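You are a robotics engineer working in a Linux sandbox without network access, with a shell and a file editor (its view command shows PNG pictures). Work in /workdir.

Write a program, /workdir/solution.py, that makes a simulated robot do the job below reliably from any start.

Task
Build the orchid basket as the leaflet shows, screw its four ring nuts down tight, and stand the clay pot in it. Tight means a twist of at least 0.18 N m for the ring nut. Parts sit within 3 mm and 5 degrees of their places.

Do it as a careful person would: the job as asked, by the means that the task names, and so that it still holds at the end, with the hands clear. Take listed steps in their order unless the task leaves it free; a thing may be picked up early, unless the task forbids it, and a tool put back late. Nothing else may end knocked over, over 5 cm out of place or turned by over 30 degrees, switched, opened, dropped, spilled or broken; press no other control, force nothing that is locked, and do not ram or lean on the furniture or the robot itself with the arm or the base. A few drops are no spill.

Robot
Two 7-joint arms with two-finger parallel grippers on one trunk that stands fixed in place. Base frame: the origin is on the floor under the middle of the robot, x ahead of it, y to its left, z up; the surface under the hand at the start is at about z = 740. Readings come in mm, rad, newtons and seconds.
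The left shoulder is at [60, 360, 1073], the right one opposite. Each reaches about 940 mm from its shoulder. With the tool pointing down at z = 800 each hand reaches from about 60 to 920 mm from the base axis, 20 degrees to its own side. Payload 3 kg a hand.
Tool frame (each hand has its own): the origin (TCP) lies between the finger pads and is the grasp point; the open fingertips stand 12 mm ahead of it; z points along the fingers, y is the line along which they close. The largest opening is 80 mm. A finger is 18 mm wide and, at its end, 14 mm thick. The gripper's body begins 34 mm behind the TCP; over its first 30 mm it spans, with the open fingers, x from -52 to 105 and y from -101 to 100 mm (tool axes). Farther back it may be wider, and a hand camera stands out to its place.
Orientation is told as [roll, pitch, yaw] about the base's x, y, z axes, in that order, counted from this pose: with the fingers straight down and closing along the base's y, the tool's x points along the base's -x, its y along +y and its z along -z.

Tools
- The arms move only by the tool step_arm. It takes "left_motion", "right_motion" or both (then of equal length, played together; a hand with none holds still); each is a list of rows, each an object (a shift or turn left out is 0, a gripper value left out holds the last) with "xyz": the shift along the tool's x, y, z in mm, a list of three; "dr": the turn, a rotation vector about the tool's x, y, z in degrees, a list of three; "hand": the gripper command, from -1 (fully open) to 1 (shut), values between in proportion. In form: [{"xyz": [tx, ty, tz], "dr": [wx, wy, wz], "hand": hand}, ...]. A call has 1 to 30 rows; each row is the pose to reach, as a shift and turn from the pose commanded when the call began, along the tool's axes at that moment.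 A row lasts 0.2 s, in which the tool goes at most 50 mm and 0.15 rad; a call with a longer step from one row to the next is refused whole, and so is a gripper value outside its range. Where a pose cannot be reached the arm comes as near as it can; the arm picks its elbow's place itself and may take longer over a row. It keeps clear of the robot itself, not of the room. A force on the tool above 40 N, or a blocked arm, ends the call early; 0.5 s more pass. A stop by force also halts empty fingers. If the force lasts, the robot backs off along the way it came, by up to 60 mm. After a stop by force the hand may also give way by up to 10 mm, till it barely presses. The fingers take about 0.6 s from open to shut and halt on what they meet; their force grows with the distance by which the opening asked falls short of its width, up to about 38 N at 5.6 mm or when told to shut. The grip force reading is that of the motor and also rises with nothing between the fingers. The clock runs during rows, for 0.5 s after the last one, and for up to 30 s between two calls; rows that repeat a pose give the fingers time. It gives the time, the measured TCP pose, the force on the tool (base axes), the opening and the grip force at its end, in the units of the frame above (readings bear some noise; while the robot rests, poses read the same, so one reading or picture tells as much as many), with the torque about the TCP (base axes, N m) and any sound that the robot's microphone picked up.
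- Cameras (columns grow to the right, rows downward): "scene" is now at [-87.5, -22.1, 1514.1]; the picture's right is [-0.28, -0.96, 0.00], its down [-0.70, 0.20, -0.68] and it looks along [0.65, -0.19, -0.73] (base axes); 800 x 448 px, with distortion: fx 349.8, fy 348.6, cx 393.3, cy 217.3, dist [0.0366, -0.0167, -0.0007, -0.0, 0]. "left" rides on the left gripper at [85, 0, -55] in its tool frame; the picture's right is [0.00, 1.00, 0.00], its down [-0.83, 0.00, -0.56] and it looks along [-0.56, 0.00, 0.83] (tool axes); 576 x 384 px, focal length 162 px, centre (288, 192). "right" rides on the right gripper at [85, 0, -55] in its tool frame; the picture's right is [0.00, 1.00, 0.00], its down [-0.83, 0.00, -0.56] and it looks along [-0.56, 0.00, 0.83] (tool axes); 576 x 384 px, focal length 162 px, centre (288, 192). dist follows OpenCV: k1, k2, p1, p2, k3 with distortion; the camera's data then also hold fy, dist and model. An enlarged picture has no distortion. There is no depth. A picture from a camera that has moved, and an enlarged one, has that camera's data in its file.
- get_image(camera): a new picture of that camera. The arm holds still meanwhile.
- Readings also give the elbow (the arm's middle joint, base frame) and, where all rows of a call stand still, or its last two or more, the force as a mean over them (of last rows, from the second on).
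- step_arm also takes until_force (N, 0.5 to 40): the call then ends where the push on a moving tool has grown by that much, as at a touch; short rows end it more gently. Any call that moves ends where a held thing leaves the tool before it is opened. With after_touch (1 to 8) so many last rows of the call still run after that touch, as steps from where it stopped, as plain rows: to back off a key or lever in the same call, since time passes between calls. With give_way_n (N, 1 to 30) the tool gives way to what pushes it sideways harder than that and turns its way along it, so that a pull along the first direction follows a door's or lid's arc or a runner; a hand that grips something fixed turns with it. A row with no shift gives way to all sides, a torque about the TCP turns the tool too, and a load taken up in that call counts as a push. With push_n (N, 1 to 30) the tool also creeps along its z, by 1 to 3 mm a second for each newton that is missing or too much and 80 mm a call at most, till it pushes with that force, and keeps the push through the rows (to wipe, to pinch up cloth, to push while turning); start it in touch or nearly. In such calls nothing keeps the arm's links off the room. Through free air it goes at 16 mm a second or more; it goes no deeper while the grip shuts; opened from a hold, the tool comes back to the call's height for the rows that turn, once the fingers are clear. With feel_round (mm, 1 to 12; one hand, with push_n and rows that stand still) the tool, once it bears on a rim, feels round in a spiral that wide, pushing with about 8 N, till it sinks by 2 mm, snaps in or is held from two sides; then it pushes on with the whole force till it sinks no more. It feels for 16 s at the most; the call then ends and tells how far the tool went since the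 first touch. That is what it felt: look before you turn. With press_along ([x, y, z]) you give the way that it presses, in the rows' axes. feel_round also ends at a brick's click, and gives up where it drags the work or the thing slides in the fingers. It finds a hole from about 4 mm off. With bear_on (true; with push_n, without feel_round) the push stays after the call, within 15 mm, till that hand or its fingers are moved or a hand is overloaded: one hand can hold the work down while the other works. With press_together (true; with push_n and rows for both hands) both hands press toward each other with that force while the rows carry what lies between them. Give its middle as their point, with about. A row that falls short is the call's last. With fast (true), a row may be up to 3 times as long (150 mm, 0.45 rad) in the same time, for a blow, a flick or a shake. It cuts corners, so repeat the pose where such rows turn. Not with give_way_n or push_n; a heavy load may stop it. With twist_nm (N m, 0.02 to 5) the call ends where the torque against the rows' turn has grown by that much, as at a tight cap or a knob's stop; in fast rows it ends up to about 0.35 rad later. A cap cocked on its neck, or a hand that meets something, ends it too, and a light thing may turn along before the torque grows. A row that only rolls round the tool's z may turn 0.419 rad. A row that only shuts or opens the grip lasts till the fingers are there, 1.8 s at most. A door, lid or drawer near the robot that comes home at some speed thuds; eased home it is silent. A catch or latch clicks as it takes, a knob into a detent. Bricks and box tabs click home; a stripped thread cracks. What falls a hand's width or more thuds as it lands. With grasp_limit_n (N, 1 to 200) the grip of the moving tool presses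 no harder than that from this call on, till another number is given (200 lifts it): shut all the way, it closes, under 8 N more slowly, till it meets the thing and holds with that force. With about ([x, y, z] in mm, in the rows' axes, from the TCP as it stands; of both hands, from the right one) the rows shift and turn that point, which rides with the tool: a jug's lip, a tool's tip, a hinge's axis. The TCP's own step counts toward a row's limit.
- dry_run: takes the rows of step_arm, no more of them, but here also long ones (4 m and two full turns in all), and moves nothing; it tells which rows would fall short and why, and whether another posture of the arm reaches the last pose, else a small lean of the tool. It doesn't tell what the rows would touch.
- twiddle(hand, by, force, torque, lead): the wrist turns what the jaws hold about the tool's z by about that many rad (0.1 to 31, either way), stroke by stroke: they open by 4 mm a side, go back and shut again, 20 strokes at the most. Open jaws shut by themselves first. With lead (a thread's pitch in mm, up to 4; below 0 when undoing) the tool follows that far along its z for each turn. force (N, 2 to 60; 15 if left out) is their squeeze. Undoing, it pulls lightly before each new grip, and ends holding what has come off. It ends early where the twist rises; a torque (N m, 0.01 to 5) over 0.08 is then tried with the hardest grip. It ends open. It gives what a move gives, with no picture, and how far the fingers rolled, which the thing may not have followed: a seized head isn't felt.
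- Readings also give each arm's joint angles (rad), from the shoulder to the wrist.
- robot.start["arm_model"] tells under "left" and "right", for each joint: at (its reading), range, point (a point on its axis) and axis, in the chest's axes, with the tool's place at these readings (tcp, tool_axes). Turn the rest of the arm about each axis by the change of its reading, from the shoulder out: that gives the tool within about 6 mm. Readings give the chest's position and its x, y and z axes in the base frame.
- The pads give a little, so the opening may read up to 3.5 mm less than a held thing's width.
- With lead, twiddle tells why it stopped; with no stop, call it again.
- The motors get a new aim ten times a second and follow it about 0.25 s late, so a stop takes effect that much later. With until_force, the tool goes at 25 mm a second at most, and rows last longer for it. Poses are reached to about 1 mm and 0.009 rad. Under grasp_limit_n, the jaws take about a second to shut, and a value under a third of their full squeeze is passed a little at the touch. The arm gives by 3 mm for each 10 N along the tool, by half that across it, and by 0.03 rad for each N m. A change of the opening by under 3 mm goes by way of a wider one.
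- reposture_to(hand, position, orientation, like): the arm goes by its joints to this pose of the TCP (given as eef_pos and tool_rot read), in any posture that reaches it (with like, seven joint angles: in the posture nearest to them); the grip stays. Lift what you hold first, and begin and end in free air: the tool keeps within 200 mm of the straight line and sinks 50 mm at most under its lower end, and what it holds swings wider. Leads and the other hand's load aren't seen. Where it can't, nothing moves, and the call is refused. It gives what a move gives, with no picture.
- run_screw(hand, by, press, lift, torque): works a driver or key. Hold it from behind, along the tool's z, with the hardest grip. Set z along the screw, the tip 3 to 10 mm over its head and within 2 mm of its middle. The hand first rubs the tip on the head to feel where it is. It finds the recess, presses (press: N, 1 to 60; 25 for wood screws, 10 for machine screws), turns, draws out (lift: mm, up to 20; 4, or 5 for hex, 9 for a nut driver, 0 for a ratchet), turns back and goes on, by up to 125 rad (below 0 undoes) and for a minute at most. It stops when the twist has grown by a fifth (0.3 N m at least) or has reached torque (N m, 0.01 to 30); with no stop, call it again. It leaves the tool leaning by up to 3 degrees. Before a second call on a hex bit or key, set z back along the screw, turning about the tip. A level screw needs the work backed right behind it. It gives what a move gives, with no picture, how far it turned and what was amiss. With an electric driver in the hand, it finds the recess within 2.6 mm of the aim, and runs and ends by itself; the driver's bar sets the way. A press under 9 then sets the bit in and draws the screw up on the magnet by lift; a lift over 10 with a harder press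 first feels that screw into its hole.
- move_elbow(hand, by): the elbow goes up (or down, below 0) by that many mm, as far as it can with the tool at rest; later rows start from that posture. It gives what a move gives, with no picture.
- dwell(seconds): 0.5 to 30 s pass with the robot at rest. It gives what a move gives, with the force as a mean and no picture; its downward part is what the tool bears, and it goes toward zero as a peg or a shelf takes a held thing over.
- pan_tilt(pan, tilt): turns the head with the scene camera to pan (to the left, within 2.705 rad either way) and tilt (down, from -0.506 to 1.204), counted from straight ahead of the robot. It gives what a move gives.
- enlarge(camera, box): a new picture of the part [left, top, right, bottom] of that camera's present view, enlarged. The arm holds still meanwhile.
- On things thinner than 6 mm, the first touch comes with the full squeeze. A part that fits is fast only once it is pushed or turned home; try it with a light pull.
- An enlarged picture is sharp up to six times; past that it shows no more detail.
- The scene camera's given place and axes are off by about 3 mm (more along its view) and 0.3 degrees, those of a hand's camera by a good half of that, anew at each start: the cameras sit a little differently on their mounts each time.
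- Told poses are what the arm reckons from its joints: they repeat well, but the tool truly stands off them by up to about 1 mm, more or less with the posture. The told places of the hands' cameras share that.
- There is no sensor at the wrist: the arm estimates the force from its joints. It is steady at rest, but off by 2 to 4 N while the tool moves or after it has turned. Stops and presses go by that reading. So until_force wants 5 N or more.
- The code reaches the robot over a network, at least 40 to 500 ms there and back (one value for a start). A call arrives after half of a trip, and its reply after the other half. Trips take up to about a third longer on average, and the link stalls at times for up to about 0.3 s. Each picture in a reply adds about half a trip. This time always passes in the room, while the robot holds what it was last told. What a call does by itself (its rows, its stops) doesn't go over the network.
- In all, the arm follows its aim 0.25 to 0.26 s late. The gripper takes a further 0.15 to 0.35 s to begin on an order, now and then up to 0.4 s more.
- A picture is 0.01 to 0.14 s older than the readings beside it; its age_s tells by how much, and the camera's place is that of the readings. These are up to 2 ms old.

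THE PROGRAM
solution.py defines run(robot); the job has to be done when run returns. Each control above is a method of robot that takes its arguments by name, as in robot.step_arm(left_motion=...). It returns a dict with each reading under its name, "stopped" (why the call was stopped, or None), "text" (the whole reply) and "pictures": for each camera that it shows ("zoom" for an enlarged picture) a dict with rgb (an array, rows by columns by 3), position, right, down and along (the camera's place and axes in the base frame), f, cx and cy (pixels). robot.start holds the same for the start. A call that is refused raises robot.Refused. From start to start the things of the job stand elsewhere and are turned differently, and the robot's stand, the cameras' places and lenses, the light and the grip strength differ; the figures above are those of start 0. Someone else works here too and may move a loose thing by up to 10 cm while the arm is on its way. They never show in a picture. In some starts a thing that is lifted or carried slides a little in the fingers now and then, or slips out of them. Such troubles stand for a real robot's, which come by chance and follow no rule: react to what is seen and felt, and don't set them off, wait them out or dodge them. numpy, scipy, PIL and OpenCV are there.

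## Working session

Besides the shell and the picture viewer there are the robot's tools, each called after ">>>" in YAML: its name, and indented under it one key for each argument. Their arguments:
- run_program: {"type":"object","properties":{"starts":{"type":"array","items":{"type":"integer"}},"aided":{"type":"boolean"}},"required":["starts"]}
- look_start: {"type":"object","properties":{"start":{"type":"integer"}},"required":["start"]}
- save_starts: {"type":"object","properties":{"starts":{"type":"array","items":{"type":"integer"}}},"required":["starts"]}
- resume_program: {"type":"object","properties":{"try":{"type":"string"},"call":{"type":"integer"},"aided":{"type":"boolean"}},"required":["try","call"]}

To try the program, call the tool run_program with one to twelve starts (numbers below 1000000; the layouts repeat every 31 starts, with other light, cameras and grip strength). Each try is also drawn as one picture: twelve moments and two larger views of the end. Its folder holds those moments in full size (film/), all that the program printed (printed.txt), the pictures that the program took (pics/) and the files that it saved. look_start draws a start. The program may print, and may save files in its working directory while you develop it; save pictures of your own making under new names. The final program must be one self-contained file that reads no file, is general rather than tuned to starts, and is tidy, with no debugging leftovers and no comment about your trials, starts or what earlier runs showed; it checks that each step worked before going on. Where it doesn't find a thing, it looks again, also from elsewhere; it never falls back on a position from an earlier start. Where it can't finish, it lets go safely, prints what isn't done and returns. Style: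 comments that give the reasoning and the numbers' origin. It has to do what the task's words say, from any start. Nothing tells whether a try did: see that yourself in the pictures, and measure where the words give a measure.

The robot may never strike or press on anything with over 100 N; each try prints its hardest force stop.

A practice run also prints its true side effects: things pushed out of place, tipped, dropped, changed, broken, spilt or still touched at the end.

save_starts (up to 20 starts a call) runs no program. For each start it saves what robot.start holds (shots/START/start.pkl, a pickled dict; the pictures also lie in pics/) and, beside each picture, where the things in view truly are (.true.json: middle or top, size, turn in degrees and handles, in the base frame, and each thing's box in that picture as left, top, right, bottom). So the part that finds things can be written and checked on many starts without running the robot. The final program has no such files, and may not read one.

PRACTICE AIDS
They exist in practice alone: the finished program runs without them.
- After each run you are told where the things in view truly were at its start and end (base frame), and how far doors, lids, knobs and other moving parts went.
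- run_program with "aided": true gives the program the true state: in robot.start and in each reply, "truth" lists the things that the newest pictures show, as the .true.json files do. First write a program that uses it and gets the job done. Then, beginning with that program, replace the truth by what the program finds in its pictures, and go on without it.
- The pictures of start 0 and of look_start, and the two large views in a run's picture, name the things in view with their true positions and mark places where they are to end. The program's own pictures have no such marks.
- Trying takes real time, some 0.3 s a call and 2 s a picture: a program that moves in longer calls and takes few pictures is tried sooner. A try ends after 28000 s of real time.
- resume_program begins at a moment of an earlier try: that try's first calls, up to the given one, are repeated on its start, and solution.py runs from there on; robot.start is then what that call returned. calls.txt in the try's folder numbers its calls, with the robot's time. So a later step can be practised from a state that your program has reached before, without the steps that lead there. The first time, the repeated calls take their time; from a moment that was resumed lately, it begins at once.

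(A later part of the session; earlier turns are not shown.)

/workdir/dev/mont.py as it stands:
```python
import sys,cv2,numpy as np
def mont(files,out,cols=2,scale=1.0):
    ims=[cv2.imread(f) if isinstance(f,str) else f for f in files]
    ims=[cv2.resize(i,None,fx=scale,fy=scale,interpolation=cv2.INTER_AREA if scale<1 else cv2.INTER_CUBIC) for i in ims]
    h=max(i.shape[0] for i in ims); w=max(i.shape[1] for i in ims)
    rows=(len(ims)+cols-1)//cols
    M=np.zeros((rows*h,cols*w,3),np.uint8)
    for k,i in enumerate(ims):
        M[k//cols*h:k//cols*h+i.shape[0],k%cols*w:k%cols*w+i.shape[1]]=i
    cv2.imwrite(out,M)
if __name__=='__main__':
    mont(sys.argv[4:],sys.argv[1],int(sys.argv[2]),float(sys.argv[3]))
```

```bash
cd /workdir; cat dev/src/30_arm.py; cat dev/lib.py; cat dev/t5.py; cat dev/t7.py; cat dev/show.sh
```

```text
# ---------------------------------------------------------------- the arms
# The tool with its fingers straight down, closing along y; its camera is then on the
# robot's side and looks outward.
DOWN = np.diag([-1.0, 1.0, -1.0, 1.0])
ROW_MM, ROW_RAD = 45.0, 0.145       # just within a row's limits
TOUCH = 8.0         # N; the force reading itself wanders by 4 N while the tool moves
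# What rides on the hand beside the gripper, in the tool frame: a small box, the
# camera, its bracket, and the flange with its bump.
HAND_FITTINGS = [(pose((-41, 0, -62)), (13, 18, 20)), (pose((93, 0, -65.5)), (19, 15, 18.5)),
                 (pose((55, 0, -82), (0, -0.38, 0)), (30, 12, 7)),
                 (pose((0, 0, -140)), (45, 45, 30)), (pose((0, -65, -135)), (25, 28, 25))]


def hand_solids(opening):
    """The hand in the tool frame.  All but the fingers is grown by 4 mm, so that it
    keeps further off than they must."""
    body, *fingers = [(pose(middle), half) for middle, half in hand_boxes(opening)]
    return fingers + grown([body] + HAND_FITTINGS, 4)


def tool_at(x, y, z, yaw):
    return flat(x, y, z, yaw) @ DOWN


def raised(frame, height):
    return pose(height * UP) @ frame


def between(start, goal, spin=None):
    """Poses from start to goal, a row apart.  spin: how far to turn about the vertical
    on the way, which may be the long way round."""
    spin = wrap(yaw_of(goal) - yaw_of(start)) if spin is None else spin
    shift = goal[:3, 3] - start[:3, 3]
    lean = turn_of(inverse(start) @ pose(turn=-spin * UP) @ goal)
    count = math.ceil(max(np.linalg.norm(shift) / ROW_MM,
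                          (abs(spin) + np.linalg.norm(lean)) / ROW_RAD, 1e-6))
    shares = np.arange(1, count + 1)[:, None] / count
    poses = np.tile(np.eye(4), (count, 1, 1))
    poses[:, :3, :3] = Rotation.from_rotvec(shares * spin * UP).as_matrix() @ start[:3, :3] \
        @ Rotation.from_rotvec(shares * lean).as_matrix()
    poses[:, :3, 3] = start[:3, 3] + shares * shift
    return list(poses)


class Linkage:
    """An arm's joints, from the model that the robot gives."""

    def __init__(self, start, side):
        model = start['arm_model'][side]
        chest = pose(start['chest position'])
        chest[:3, :3] = np.array(start['chest axes']).T
        self.zero, self.limits = np.array(model['at']), np.array(model['range'])
        self.points = apply(chest, model['point'])
        self.axes = np.array(model['axis']) @ chest[:3, :3].T
        self.axes /= np.linalg.norm(self.axes, axis=1, keepdims=True)
        self.tool = pose(model['tcp'])
        self.tool[:3, :3] = np.array(model['tool_axes']).T
        self.tool = chest @ self.tool
        self.shoulder = self.points[0]

    def chain(self, joints):
        """The tool's pose, and each joint's point and axis."""
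        turns = Rotation.from_rotvec(self.axes * (joints - self.zero)[:, None]).as_matrix()
        frame, points, axes = np.eye(4), np.empty((7, 3)), np.empty((7, 3))
        for k, turn in enumerate(turns):
            points[k] = frame[:3, :3] @ self.points[k] + frame[:3, 3]
            axes[k] = frame[:3, :3] @ self.axes[k]
            frame[:3, :3] = frame[:3, :3] @ turn
            frame[:3, 3] = points[k] - frame[:3, :3] @ self.points[k]
        return frame @ self.tool, points, axes

    def step(self, joints, goal):
        """The posture at a pose close by.  The robot gets there by the least motion of
        its joints, and so does this.  None at the end of the reach or of a joint."""
        for _ in range(8):
            tool, points, axes = self.chain(joints)
            error = np.append((goal - tool)[:3, 3] / 1000, turn_of(goal @ inverse(tool)))
            if np.abs(error[:3]).max() < 1e-3 and np.abs(error[3:]).max() < 5e-3:
                free = (joints > self.limits[:, 0] + 0.15) & (joints < self.limits[:, 1] - 0.15)
                return joints if free.all() and joints[3] > 0.75 else None  # 0.47 is straight
            rates = np.vstack([np.cross(axes, tool[:3, 3] - points).T / 1000, axes.T])
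            change = rates.T @ np.linalg.solve(rates @ rates.T + 1e-5 * np.eye(6), error)
            joints = joints + change * min(1, 0.4 / np.abs(change).max())
        return None

    def follow(self, joints, poses):
        """The postures along a path, or None if it cannot be followed."""
        postures = []
        for goal in poses:
            joints = self.step(joints, goal)
            if joints is None:
                return None
            postures.append(joints)
        return postures

    def spans(self, tool):
        """A quick test of the reach: the wrist lies 207 mm behind the TCP and 88 mm off
        the tool's axis, and may be 300 to 710 mm from the shoulder."""
        x, y, z = apply(inverse(tool), self.shoulder)
        return 300 < math.hypot(math.hypot(x, y) - 88, z + 207) < 710

    def upright(self, tool, swing=0.0):
        """The posture at a pose with the elbow over the arm, or swung to its left."""
        x, y, _ = tool[:3, 3] - self.shoulder
        bearing = math.atan2(y, x)
        joints = np.array([bearing + swing, 0.5, -swing, 1.7, 0, 0.95, 0])
        middle = self.limits[6].mean()
        joints[6] = middle + wrap(bearing - yaw_of(tool @ DOWN) - middle)
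        postures = self.follow(joints, between(self.chain(joints)[0], tool))
        return postures[-1] if postures else None

    def solids(self, joints):
        """Boxes round the elbow, the forearm (it bulges to the left) and the wrist."""
        _, points, axes = self.chain(joints)

        def box(middle, along, across, half):
            frame = pose(middle)
            frame[:3, :3] = np.column_stack([along, across, np.cross(along, across)])
            return frame, half
        return [box(points[3], axes[4], axes[3], (65, 111, 65)),
                box(points[4] - 110 * axes[4] + 37 * axes[5], axes[4], axes[5], (160, 93, 55)),
                box((points[5] + points[6]) / 2 - 15 * axes[6], axes[6], axes[5], (66, 56, 90))]


class Arm:
    """One arm: its readings, the pose last asked of it, and its plain moves."""

    def __init__(self, robot, side):
        self.robot, self.side = robot, side
        self.linkage = Linkage(robot.start, side)
        self.read(robot.start)
        self.aim = self.tool.copy()
        self.camera_error = np.zeros(3)     # in the tool frame
        self.load = []                      # boxes round what it holds, in the tool frame

    def read(self, reply):
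        def value(name):
            return np.array(reply[f'{self.side}_{name}'])
        self.tool = pose(value('eef_pos'))
        self.tool[:3, :3] = Rotation.from_euler('xyz', value('tool_rot')).as_matrix() @ DOWN[:3, :3]
        self.joints, self.opening = value('joint angles'), float(value('opening'))
        self.force, self.torque = value('ft_force'), value('ft_torque')

    def solids(self):
        return placed(self.tool, hand_solids(self.opening)) + self.linkage.solids(self.joints)

    def rows(self, poses):
        moves = [inverse(self.aim) @ goal for goal in poses]
        return [{'xyz': move[:3, 3].tolist(), 'dr': np.degrees(turn_of(move)).tolist()}
                for move in moves]

    def play(self, rows, **options):
        """Run rows, and tell why they were stopped, if they were."""
        reply = self.robot.step_arm(**{self.side + '_motion': rows}, **options)
        self.read(reply)
        return reply['stopped']

    def is_at(self, goal, mm, rad):
        error = inverse(goal) @ self.tool
        return np.linalg.norm(error[:3, 3]) < mm and np.linalg.norm(turn_of(error)) < rad

    def run(self, poses, opening=None):
        """Follow a path through free air."""
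        for first in range(0, len(poses), 30):
            part = poses[first:first + 30]
            rows = self.rows(part)
            if opening is not None:
                rows[0]['hand'] = 1 - opening / 40
            stopped = self.play(rows)
            # Rows count from the pose last asked for; where the tool is not there,
            # that pose is no longer known and the measured one stands in for it.
            self.aim = part[-1] if not stopped and self.is_at(part[-1], 2, 0.015) else self.tool
            if stopped or not self.is_at(part[-1], 12, 0.06):
                raise Trouble(f'the {self.side} arm did not arrive ({stopped})')

    def move(self, goal, opening=None):
        self.run(between(self.aim, goal), opening)

    def feel(self, goal, force=TOUCH):
        """Go straight and slowly to goal; True if a touch ended the move before."""
        start, poses = self.aim, between(self.aim, goal)
        stopped = self.play(self.rows(poses), until_force=force)
        self.aim = goal.copy()
        if stopped:     # the aim then lies on the line, as far along as the tool got
            way = (goal - start)[:3, 3]
            share = (self.tool - start)[:3, 3] @ way / (way @ way)
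            self.aim[:3, 3] = start[:3, 3] + share * way
        if not self.is_at(self.aim, 3, 0.02):
            self.aim = self.tool
        return bool(stopped) or not self.is_at(goal, 4, 0.05)

    def grip(self, opening):
        """Open the fingers to a width; 0 shuts them with their full force."""
        self.play([{'hand': 1 - opening / 40}])

    def reposture(self, joints):
        reply = self.robot.reposture_to(
            hand=self.side, position=self.aim[:3, 3].tolist(), like=joints.tolist(),
            orientation=Rotation.from_matrix((self.aim @ DOWN)[:3, :3]).as_euler('xyz').tolist())
        self.read(reply)
        if reply['stopped'] or not self.is_at(self.aim, 2, 0.015):
            self.aim = self.tool

    def picture(self, box):
        picture = self.robot.enlarge(camera=self.side, box=box)['pictures']['zoom']
        view = View(picture, [(self.tool, hand_boxes(self.opening))])
        view.eye -= self.tool[:3, :3] @ self.camera_error
        return view

    def look_at(self, points, margin=6):
        """A picture enlarged to these points (camera data as in the task)."""
        x, y, z = (apply(inverse(self.tool), points) - (85, 0, -55)).T
        depth = np.maximum(0.829 * z - 0.559 * x, 10)
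        pixels = (288, 192) + 162 * np.column_stack([y, -0.829 * x - 0.559 * z]) / depth[:, None]
        low = np.clip(pixels.min(0) - margin, 0, (576, 335))    # lower down is the gripper
        high = np.clip(pixels.max(0) + margin, 0, (576, 335))
        height = 2 * math.ceil(min(max((high - low)[0] / 1.5, (high - low)[1], 64), 384) / 2)
        size = np.array([height * 3 // 2, height])
        corner = np.clip((low + high - size) / 2, 0, (576, 384) - size).astype(int)
        return self.picture([*corner.tolist(), *(corner + size).tolist()])


import glob,pickle,sys,time
sys.path.insert(0,'/workdir/dev')
from mont import mont
exec(''.join(open(f).read() for f in sorted(glob.glob('/workdir/dev/src/*.py'))))
np.set_printoptions(precision=2,suppress=True,linewidth=200)
def load(f): return pickle.load(open(f,'rb'))
def tool(d):
    T=np.eye(4); T[:3,:3]=d['R']; T[:3,3]=d['p']; return T
def tpose(t):
    z={'b':740,'c':t['centre'][2]-45,'r':t['centre'][2]-21}.get(t['name'][0],t['centre'][2])
    return flat(*t['centre'][:2],z,math.radians(t['yaw']))
def draw(im,view,shape,T,col=(0,255,0),k=1):
    P,N,W=edge_points(view,shape,T)
    for u,n,w in zip(view.project(P),N,W):
        u=(u+.5)*k-.5
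        cv2.circle(im,(int(u[0]*16+.5),int(u[1]*16+.5)),8,(255,0,255) if w else col,-1,cv2.LINE_AA,4)
def canvas(view,k=1): return cv2.resize(view.rgb[...,::-1].copy(),None,fx=k,fy=k,interpolation=cv2.INTER_CUBIC)
def short(T): return np.r_[T[:3,3],np.degrees(Rotation.from_matrix(T[:3,:3]).as_euler('xyz'))]
def surveys():
    fs=glob.glob('/workdir/runs/01[367]_start*/survey.pkl')
    return {int(f.split('start')[1].split('/')[0])%31:f for f in fs}
from lib import *
import multiprocessing as mp
cv2.setNumThreads(1)
S=surveys()
def one(l):
    D=load(S[l]); V=[View(d['pic']) for d in D]; sc=Scene(); t0=time.time(); sc.survey(V); dt=time.time()-t0
    T=[]
    for d in D:
        for t in d['truth']:
            if not any(t['centre']==o['centre'] for o in T): T.append(t)
    msg=[]; used=set(); errs=[]; qs=[]
    for t in T:
        F=tpose(t); k={'d':'dark','p':'pale','r':'nut','c':'pot','b':'b'}[t['name'][0]]
        if k=='b':
            e=(gap(F,sc.basket),abs(math.degrees(wrap(yaw_of(F)-yaw_of(sc.basket),math.pi)))) if sc.basket is not None else (999,0)
            if e[0]>6 or e[1]>2: msg.append(('basket',np.round(e)))
            continue
        c=[p for p in sc.parts if p.kind==k and gap(p.frame,F)<10]
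        if not c: msg.append(('miss',k,t['centre'][:2])); continue
        p=c[0]; used.add(id(p)); a=abs(math.degrees(wrap(yaw_of(F)-yaw_of(p.frame),math.pi)))*(k!='pot'); errs.append(gap(p.frame,F)); qs.append(p.quality)
        if a>(20 if k=='nut' else 3): msg.append(('yaw',k,round(a)))
    msg+=[('extra',p.kind,short(p.frame)[:2].round().tolist(),round(p.quality,2)) for p in sc.parts if id(p) not in used]
    pickle.dump((sc.__dict__|{'parts':[(p.kind,p.frame) for p in sc.parts]}),open(f'/workdir/v/sc{l}.pkl','wb'))
    return f'{l} {dt:.0f}s err {max(errs):.0f} q {min(qs):.2f} wall {sc.wall:.0f} front {sc.front:.0f} leaf {len(sc.leaflets)} str {len(sc.strangers)} {msg}'
if __name__=='__main__':
    L=[int(a) for a in sys.argv[1:]] or range(31)
    with mp.Pool(2) as P:
        for r in P.imap(one,L): print(r)
from lib import *
S=surveys(); ims=[]
def px(P): return np.stack([(520-P[...,1])/3,(1150-P[...,0])/3],-1)
for l in [int(a) for a in sys.argv[1:]]:
    V=[View(d['pic']) for d in load(S[l])]; sc=load(f'/workdir/v/sc{l}.pkl')
    X,Y=np.meshgrid(np.arange(1150,200,-3),np.arange(520,-700,-3),indexing='ij'); P=np.stack([X,Y,X*0+740],-1)
    O=[sample(v.rgb[...,::-1].copy(),v.project(P),cv2.BORDER_CONSTANT) for v in V]
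    im=O[2].copy(); im[:,:195]=O[3][:,:195]; im[175:,195:]=O[0][175:,195:]; im[175:,:195]=O[1][175:,:195]
    for F,h in sc['leaflets']: 
        c=px(apply(F,corners((0,0,0),h)))[[0,2,3,1]]; cv2.polylines(im,[c.astype(np.int32)],True,(0,0,255),1)
    for F,h in sc['strangers']:
        c=px(apply(F,corners((0,0,0),h)))[[0,2,6,4]]; cv2.polylines(im,[c.astype(np.int32)],True,(0,255,0) if h[2]<30 else (255,0,255),1)
    cv2.line(im,(int((520-sc['wall'])/3),0),(int((520-sc['wall'])/3),400),(255,255,0)); cv2.line(im,(0,int((1150-sc['front'])/3)),(500,int((1150-sc['front'])/3)),(255,255,0))
    cv2.putText(im,str(l),(5,305),0,.7,(0,0,255),2); ims.append(im)
mont(ims,'/workdir/v/m1.png',4,1)
cd /workdir; cd $(ls -d runs/* | tail -1); pwd; sed -e 's/ q \[[^]]*\]//' -e 's/; the commanded pose.* p \[/ p [/' -e 's/{"[a-z]* joints allow[^]]*\]//' -e 's/stopped in row/row/' -e 's/the force on the tool changed by as much as was asked/FORCE/' log.txt | cut -c1-${1:-260}
```

```bash
cd /workdir; export OMP_NUM_THREADS=1 OPENBLAS_NUM_THREADS=1; cat solution.py | tail -60; cd dev; time python t5.py; python t7.py 0 1 2 3 4 5 6 7 8 9 10 11
```

```text
        R=s.R if R is None else R
        rows=s.rows(p,R,step,astep,hand,hold)
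        if len(rows)>30:
            w=Rot.from_matrix(s.R.T@R).as_rotvec()
            s.go((s.p+np.array(p))/2,s.R@Rot.from_rotvec(w/2).as_matrix(),step,astep,hand,0,**kw)
            return s.go(p,R,step,astep,hand,hold,**kw)
        r=s.robot.step_arm(**{s.side+'_motion':rows},**kw)
        s.read(r)
        if r['stopped']: s.p=s.pm.copy(); s.R=s.Rm.copy()
        else: s.p=np.array(p,float); s.R=R
        return r
def proj(c,P):
    d=np.array(P,float)-c['position']
    return np.array([c['cx']+c['f']*(d@c['right'])/(d@c['along']),c['cy']+c['f']*(d@c['down'])/(d@c['along'])])
LOG=[]
def log(*a):
    with open('log.txt','a') as f: print(*a,file=f)
def st(A,r,tag=''):
    s=A.side
    log(tag,'t',r.get('clock'),'stop',r['stopped'],'p',r[s+'_eef_pos'],'rot',r[s+'_tool_rot'],'F',r[s+'_ft_force'],'T',r[s+'_ft_torque'],'open',r[s+'_opening'],r[s+'_grasp_force'],'q',r[s+'_joint angles'],{k:v for k,v in r.items() if not k.startswith(('left_','right_','chest','head','truth','pictures','text','clock','stopped'))})
CAMP=np.array([85,0,-55.]); CAMR=np.array([[0,1,0],[-.829,0,-.559],[-.559,0,.829]])
def cam(A):
    M=CAMR@A.Rm.T
    return dict(position=A.pm+A.Rm@CAMP,right=M[0],down=M[1],along=M[2],f=162.,cx=288.,cy=192.)
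def zoom(A,pts,name,margin=4,minw=96):
    c=cam(A); u=np.array([proj(c,p) for p in pts]); lo=u.min(0)-margin; hi=u.max(0)+margin
    w=min(576,max(hi[0]-lo[0],(hi[1]-lo[1])*1.5,minw)); h=w/1.5; m=(lo+hi)/2
    l=int(np.clip(m[0]-w/2,0,576-w)); t=int(np.clip(m[1]-h/2,0,384-h))
    r=A.robot.enlarge(camera=A.side,box=[l,t,int(l+w),int(t+h)])
    pickle.dump(dict(pic=r['pictures']['zoom'],p=A.pm,R=A.Rm,truth=r.get('truth')),open(name+'.pkl','wb'))
    return r
def hcmd(w): return 1-w/40
def rods(b,z=845):
    a=math.radians(b['yaw']); e=np.array([math.cos(a),math.sin(a),0]); f=np.array([-e[1],e[0],0]); c=np.array([*b['centre'][:2],z])
    return [c+66*(i*e+j*f) for i,j in((1,1),(1,-1),(-1,-1),(-1,1))]
def find(r,name,near=None):
    T=[t for t in r['truth'] if t['name']==name]
    return min(T,key=lambda t:np.hypot(*(np.array(t['centre'][:2])-near))) if near is not None else T[0]
def ang(a): return (a+math.pi)%(2*math.pi)-math.pi
def psi(a,mid=1.2): return mid+ang(2*(a-mid))/2
Z=np.array([0,0,1.])
def yaw_of(R): return math.atan2(-R[1,0],-R[0,0])
def goy(A,p,yaw,**kw):
    if abs(yaw-A.yaw)>2: goy(A,(A.p+p)/2,(yaw+A.yaw)/2,**kw)
    A.yaw=yaw
    return A.go(p,down(yaw),**kw)
def shot(A,box,name):
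    r=A.robot.enlarge(camera=A.side,box=box)
    pickle.dump(dict(pic=r['pictures']['zoom'],p=A.pm,R=A.Rm,truth=r.get('truth')),open(name+'.pkl','wb')); return r
def run(robot):
    A=Arm(robot,'right'); L=Arm(robot,'left'); out=[]
    for x,z,pitch in ((545,1072,.3),(725,1095,0)):
        r=robot.step_arm(**both(A,L,[x,-260,z],[x,130,z],down(0,pitch)))
        for H in (A,L):
            H.read(r); H.p=H.pm.copy(); H.R=H.Rm.copy(); st(H,r)
            z_=robot.enlarge(camera=H.side,box=[144,43,432,235]); out.append(dict(pic=z_['pictures']['zoom'],p=H.pm,R=H.Rm,truth=z_.get('truth')))
    pickle.dump(out,open('survey.pkl','wb'))
def both(A,L,pa,pl,R):
    a=A.rows(pa,R); l=L.rows(pl,R); n=max(len(a),len(l))
    return dict(right_motion=a+[a[-1]]*(n-len(a)),left_motion=l+[l[-1]]*(n-len(l)))
0 7s err 5 q 0.72 wall -628 front 285 leaf 3 str 15 []
1 5s err 3 q 0.70 wall -531 front 331 leaf 3 str 13 [('yaw', 'nut', 82)]
2 5s err 3 q 0.68 wall -528 front 285 leaf 3 str 15 []
3 5s err 3 q 0.68 wall -528 front 283 leaf 3 str 14 []
4 6s err 5 q 0.73 wall -523 front 283 leaf 3 str 13 []
5 5s err 3 q 0.69 wall -530 front 284 leaf 3 str 15 []
6 6s err 3 q 0.67 wall -532 front 284 leaf 3 str 15 []
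7 5s err 2 q 0.71 wall -530 front 283 leaf 3 str 13 []
8 6s err 3 q 0.76 wall -528 front 285 leaf 3 str 14 []
9 6s err 3 q 0.72 wall -580 front 283 leaf 3 str 17 []
10 6s err 6 q 0.71 wall -585 front 284 leaf 4 str 17 []
11 5s err 3 q 0.71 wall -528 front 283 leaf 3 str 15 []
12 7s err 5 q 0.68 wall -578 front 284 leaf 3 str 16 []
13 6s err 3 q 0.71 wall -629 front 285 leaf 3 str 18 []
14 6s err 3 q 0.63 wall -529 front 282 leaf 3 str 14 []
15 6s err 8 q 0.68 wall -524 front 283 leaf 3 str 15 []
16 6s err 5 q 0.71 wall -531 front 284 leaf 3 str 15 []
17 6s err 3 q 0.69 wall -529 front 283 leaf 4 str 15 []
18 6s err 2 q 0.75 wall -530 front 281 leaf 3 str 16 []
19 6s err 4 q 0.73 wall -526 front 283 leaf 3 str 15 [('yaw', 'nut', 38)]
20 6s err 4 q 0.68 wall -531 front 284 leaf 3 str 15 []
21 7s err 3 q 0.66 wall -529 front 284 leaf 3 str 13 []
22 6s err 2 q 0.73 wall -527 front 282 leaf 3 str 15 []
23 5s err 3 q 0.68 wall -529 front 283 leaf 3 str 16 []
24 6s err 2 q 0.76 wall -531 front 329 leaf 3 str 13 [('yaw', 'nut', 31)]
25 6s err 4 q 0.68 wall -529 front 282 leaf 3 str 15 []
26 6s err 4 q 0.65 wall -583 front 283 leaf 3 str 17 []
27 6s err 4 q 0.67 wall -533 front 285 leaf 3 str 15 []
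28 7s err 4 q 0.69 wall -582 front 332 leaf 3 str 14 []
29 6s err 6 q 0.64 wall -575 front 284 leaf 3 str 17 []
30 6s err 3 q 0.59 wall -528 front 283 leaf 3 str 13 []
real	1m34.166s
user	2m57.796s
sys	0m2.911s
```

```bash
cd /workdir; cat dev/base.py | head -120; ls runs; cat dev/e9.py | tail -70
```

```text
import numpy as np, cv2, pickle, math
from scipy.spatial.transform import Rotation as Rot
R0=np.diag([-1.,1.,-1.])
def rmat(rpy): return Rot.from_euler('xyz',rpy).as_matrix()@R0
def down(yaw,pitch=0,roll=0): return rmat([roll,pitch,yaw])
class Arm:
    def __init__(s,robot,side):
        s.robot=robot; s.side=side; s.read(robot.start); s.p=s.pm.copy(); s.R=s.Rm.copy()
    def read(s,r):
        s.last=r; s.pm=np.array(r[s.side+'_eef_pos']); s.Rm=rmat(r[s.side+'_tool_rot'])
    def rows(s,p,R,step=45,astep=.14,hand=None,hold=0):
        d=s.R.T@(np.array(p,float)-s.p); w=Rot.from_matrix(s.R.T@R).as_rotvec()
        n=max(1,int(math.ceil(max(np.linalg.norm(d)/step,np.linalg.norm(w)/astep))))
        rows=[]
        for i in list(range(1,n+1))+[n]*hold:
            row={'xyz':(d*i/n).tolist(),'dr':np.degrees(w*i/n).tolist()}
            if hand is not None: row['hand']=hand
            rows.append(row)
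        return rows
    def go(s,p,R=None,step=45,astep=.14,hand=None,hold=0,**kw):
        R=s.R if R is None else R
        rows=s.rows(p,R,step,astep,hand,hold)
        if len(rows)>30:
            w=Rot.from_matrix(s.R.T@R).as_rotvec()
            s.go((s.p+np.array(p))/2,s.R@Rot.from_rotvec(w/2).as_matrix(),step,astep,hand,0,**kw)
            return s.go(p,R,step,astep,hand,hold,**kw)
        r=s.robot.step_arm(**{s.side+'_motion':rows},**kw)
        s.read(r)
        if r['stopped']: s.p=s.pm.copy(); s.R=s.Rm.copy()
        else: s.p=np.array(p,float); s.R=R
        return r
def proj(c,P):
    d=np.array(P,float)-c['position']
    return np.array([c['cx']+c['f']*(d@c['right'])/(d@c['along']),c['cy']+c['f']*(d@c['down'])/(d@c['along'])])
LOG=[]
def log(*a):
    with open('log.txt','a') as f: print(*a,file=f)
def st(A,r,tag=''):
    s=A.side
    log(tag,'t',r.get('clock'),'stop',r['stopped'],'p',r[s+'_eef_pos'],'rot',r[s+'_tool_rot'],'F',r[s+'_ft_force'],'T',r[s+'_ft_torque'],'open',r[s+'_opening'],r[s+'_grasp_force'],'q',r[s+'_joint angles'],{k:v for k,v in r.items() if not k.startswith(('left_','right_','chest','head','truth','pictures','text','clock','stopped'))})
CAMP=np.array([85,0,-55.]); CAMR=np.array([[0,1,0],[-.829,0,-.559],[-.559,0,.829]])
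def cam(A):
    M=CAMR@A.Rm.T
    return dict(position=A.pm+A.Rm@CAMP,right=M[0],down=M[1],along=M[2],f=162.,cx=288.,cy=192.)
def zoom(A,pts,name,margin=4,minw=96):
    c=cam(A); u=np.array([proj(c,p) for p in pts]); lo=u.min(0)-margin; hi=u.max(0)+margin
    w=min(576,max(hi[0]-lo[0],(hi[1]-lo[1])*1.5,minw)); h=w/1.5; m=(lo+hi)/2
    l=int(np.clip(m[0]-w/2,0,576-w)); t=int(np.clip(m[1]-h/2,0,384-h))
    r=A.robot.enlarge(camera=A.side,box=[l,t,int(l+w),int(t+h)])
    pickle.dump(dict(pic=r['pictures']['zoom'],p=A.pm,R=A.Rm,truth=r.get('truth')),open(name+'.pkl','wb'))
    return r
def hcmd(w): return 1-w/40
def rods(b,z=845):
    a=math.radians(b['yaw']); e=np.array([math.cos(a),math.sin(a),0]); f=np.array([-e[1],e[0],0]); c=np.array([*b['centre'][:2],z])
    return [c+66*(i*e+j*f) for i,j in((1,1),(1,-1),(-1,-1),(-1,1))]
def find(r,name,near=None):
    T=[t for t in r['truth'] if t['name']==name]
    return min(T,key=lambda t:np.hypot(*(np.array(t['centre'][:2])-near))) if near is not None else T[0]
def ang(a): return (a+math.pi)%(2*math.pi)-math.pi
def psi(a,mid=1.2): return mid+ang(2*(a-mid))/2
004_start0
005_start30
006_start30
007_start30
008_start30
009_start30
010_start30
011_start30
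012_start30
013_start32
013_start33
013_start35
013_start36
013_start44
013_start48
013_start54
013_start55
014_start30
015_start30
016_start62
016_start65
016_start68
016_start69
016_start70
016_start71
016_start72
016_start73
016_start74
016_start76
016_start77
016_start78
017_start80
017_start81
017_start82
017_start83
017_start84
017_start87
017_start88
017_start89
017_start90
017_start91
017_start92
def nuts(r): return [(t['centre'],t['yaw'],t['tilt']) for t in r['truth'] if t['centre'][2]>840 or t['name'][0]=='b']
def rel(r):
    n=nuts(r); return round((n[1][1]-n[0][1])%360)
def run(robot):
    def rep(tag,r):
        log(tag,r['clock'],(r['stopped'] or '')[:60],round(math.degrees(r['right_tool_rot'][2]),1),r['right_eef_pos'],'T',r['right_ft_torque'],'F',r['right_ft_force'],r['right_opening'],nuts(r),rel(r),[l for l in r['text'].split('\n') if 'sound' in l or 'hear' in l or 'crack' in l])
    rows=[{'hand':hcmd(44)}]+[{'dr':[0,0,-22.5*(k+1)]} for k in range(8)]+[{'dr':[0,0,-180],'hand':1}]
    r=robot.step_arm(right_motion=rows); rep('regrip',r)
    r=robot.step_arm(right_motion=[{}]*4,push_n=25,bear_on=True); rep('push',r)
    for k in range(20):
        r=robot.step_arm(right_motion=[{'dr':[0,0,6]}]*3,push_n=25,bear_on=True); rep(k,r)
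    r=robot.step_arm(right_motion=[{'hand':hcmd(46)}]+[{}]*3); rep('open',r)
    r=robot.step_arm(right_motion=[{'xyz':[0,0,-40]}]); rep('up',r)
```

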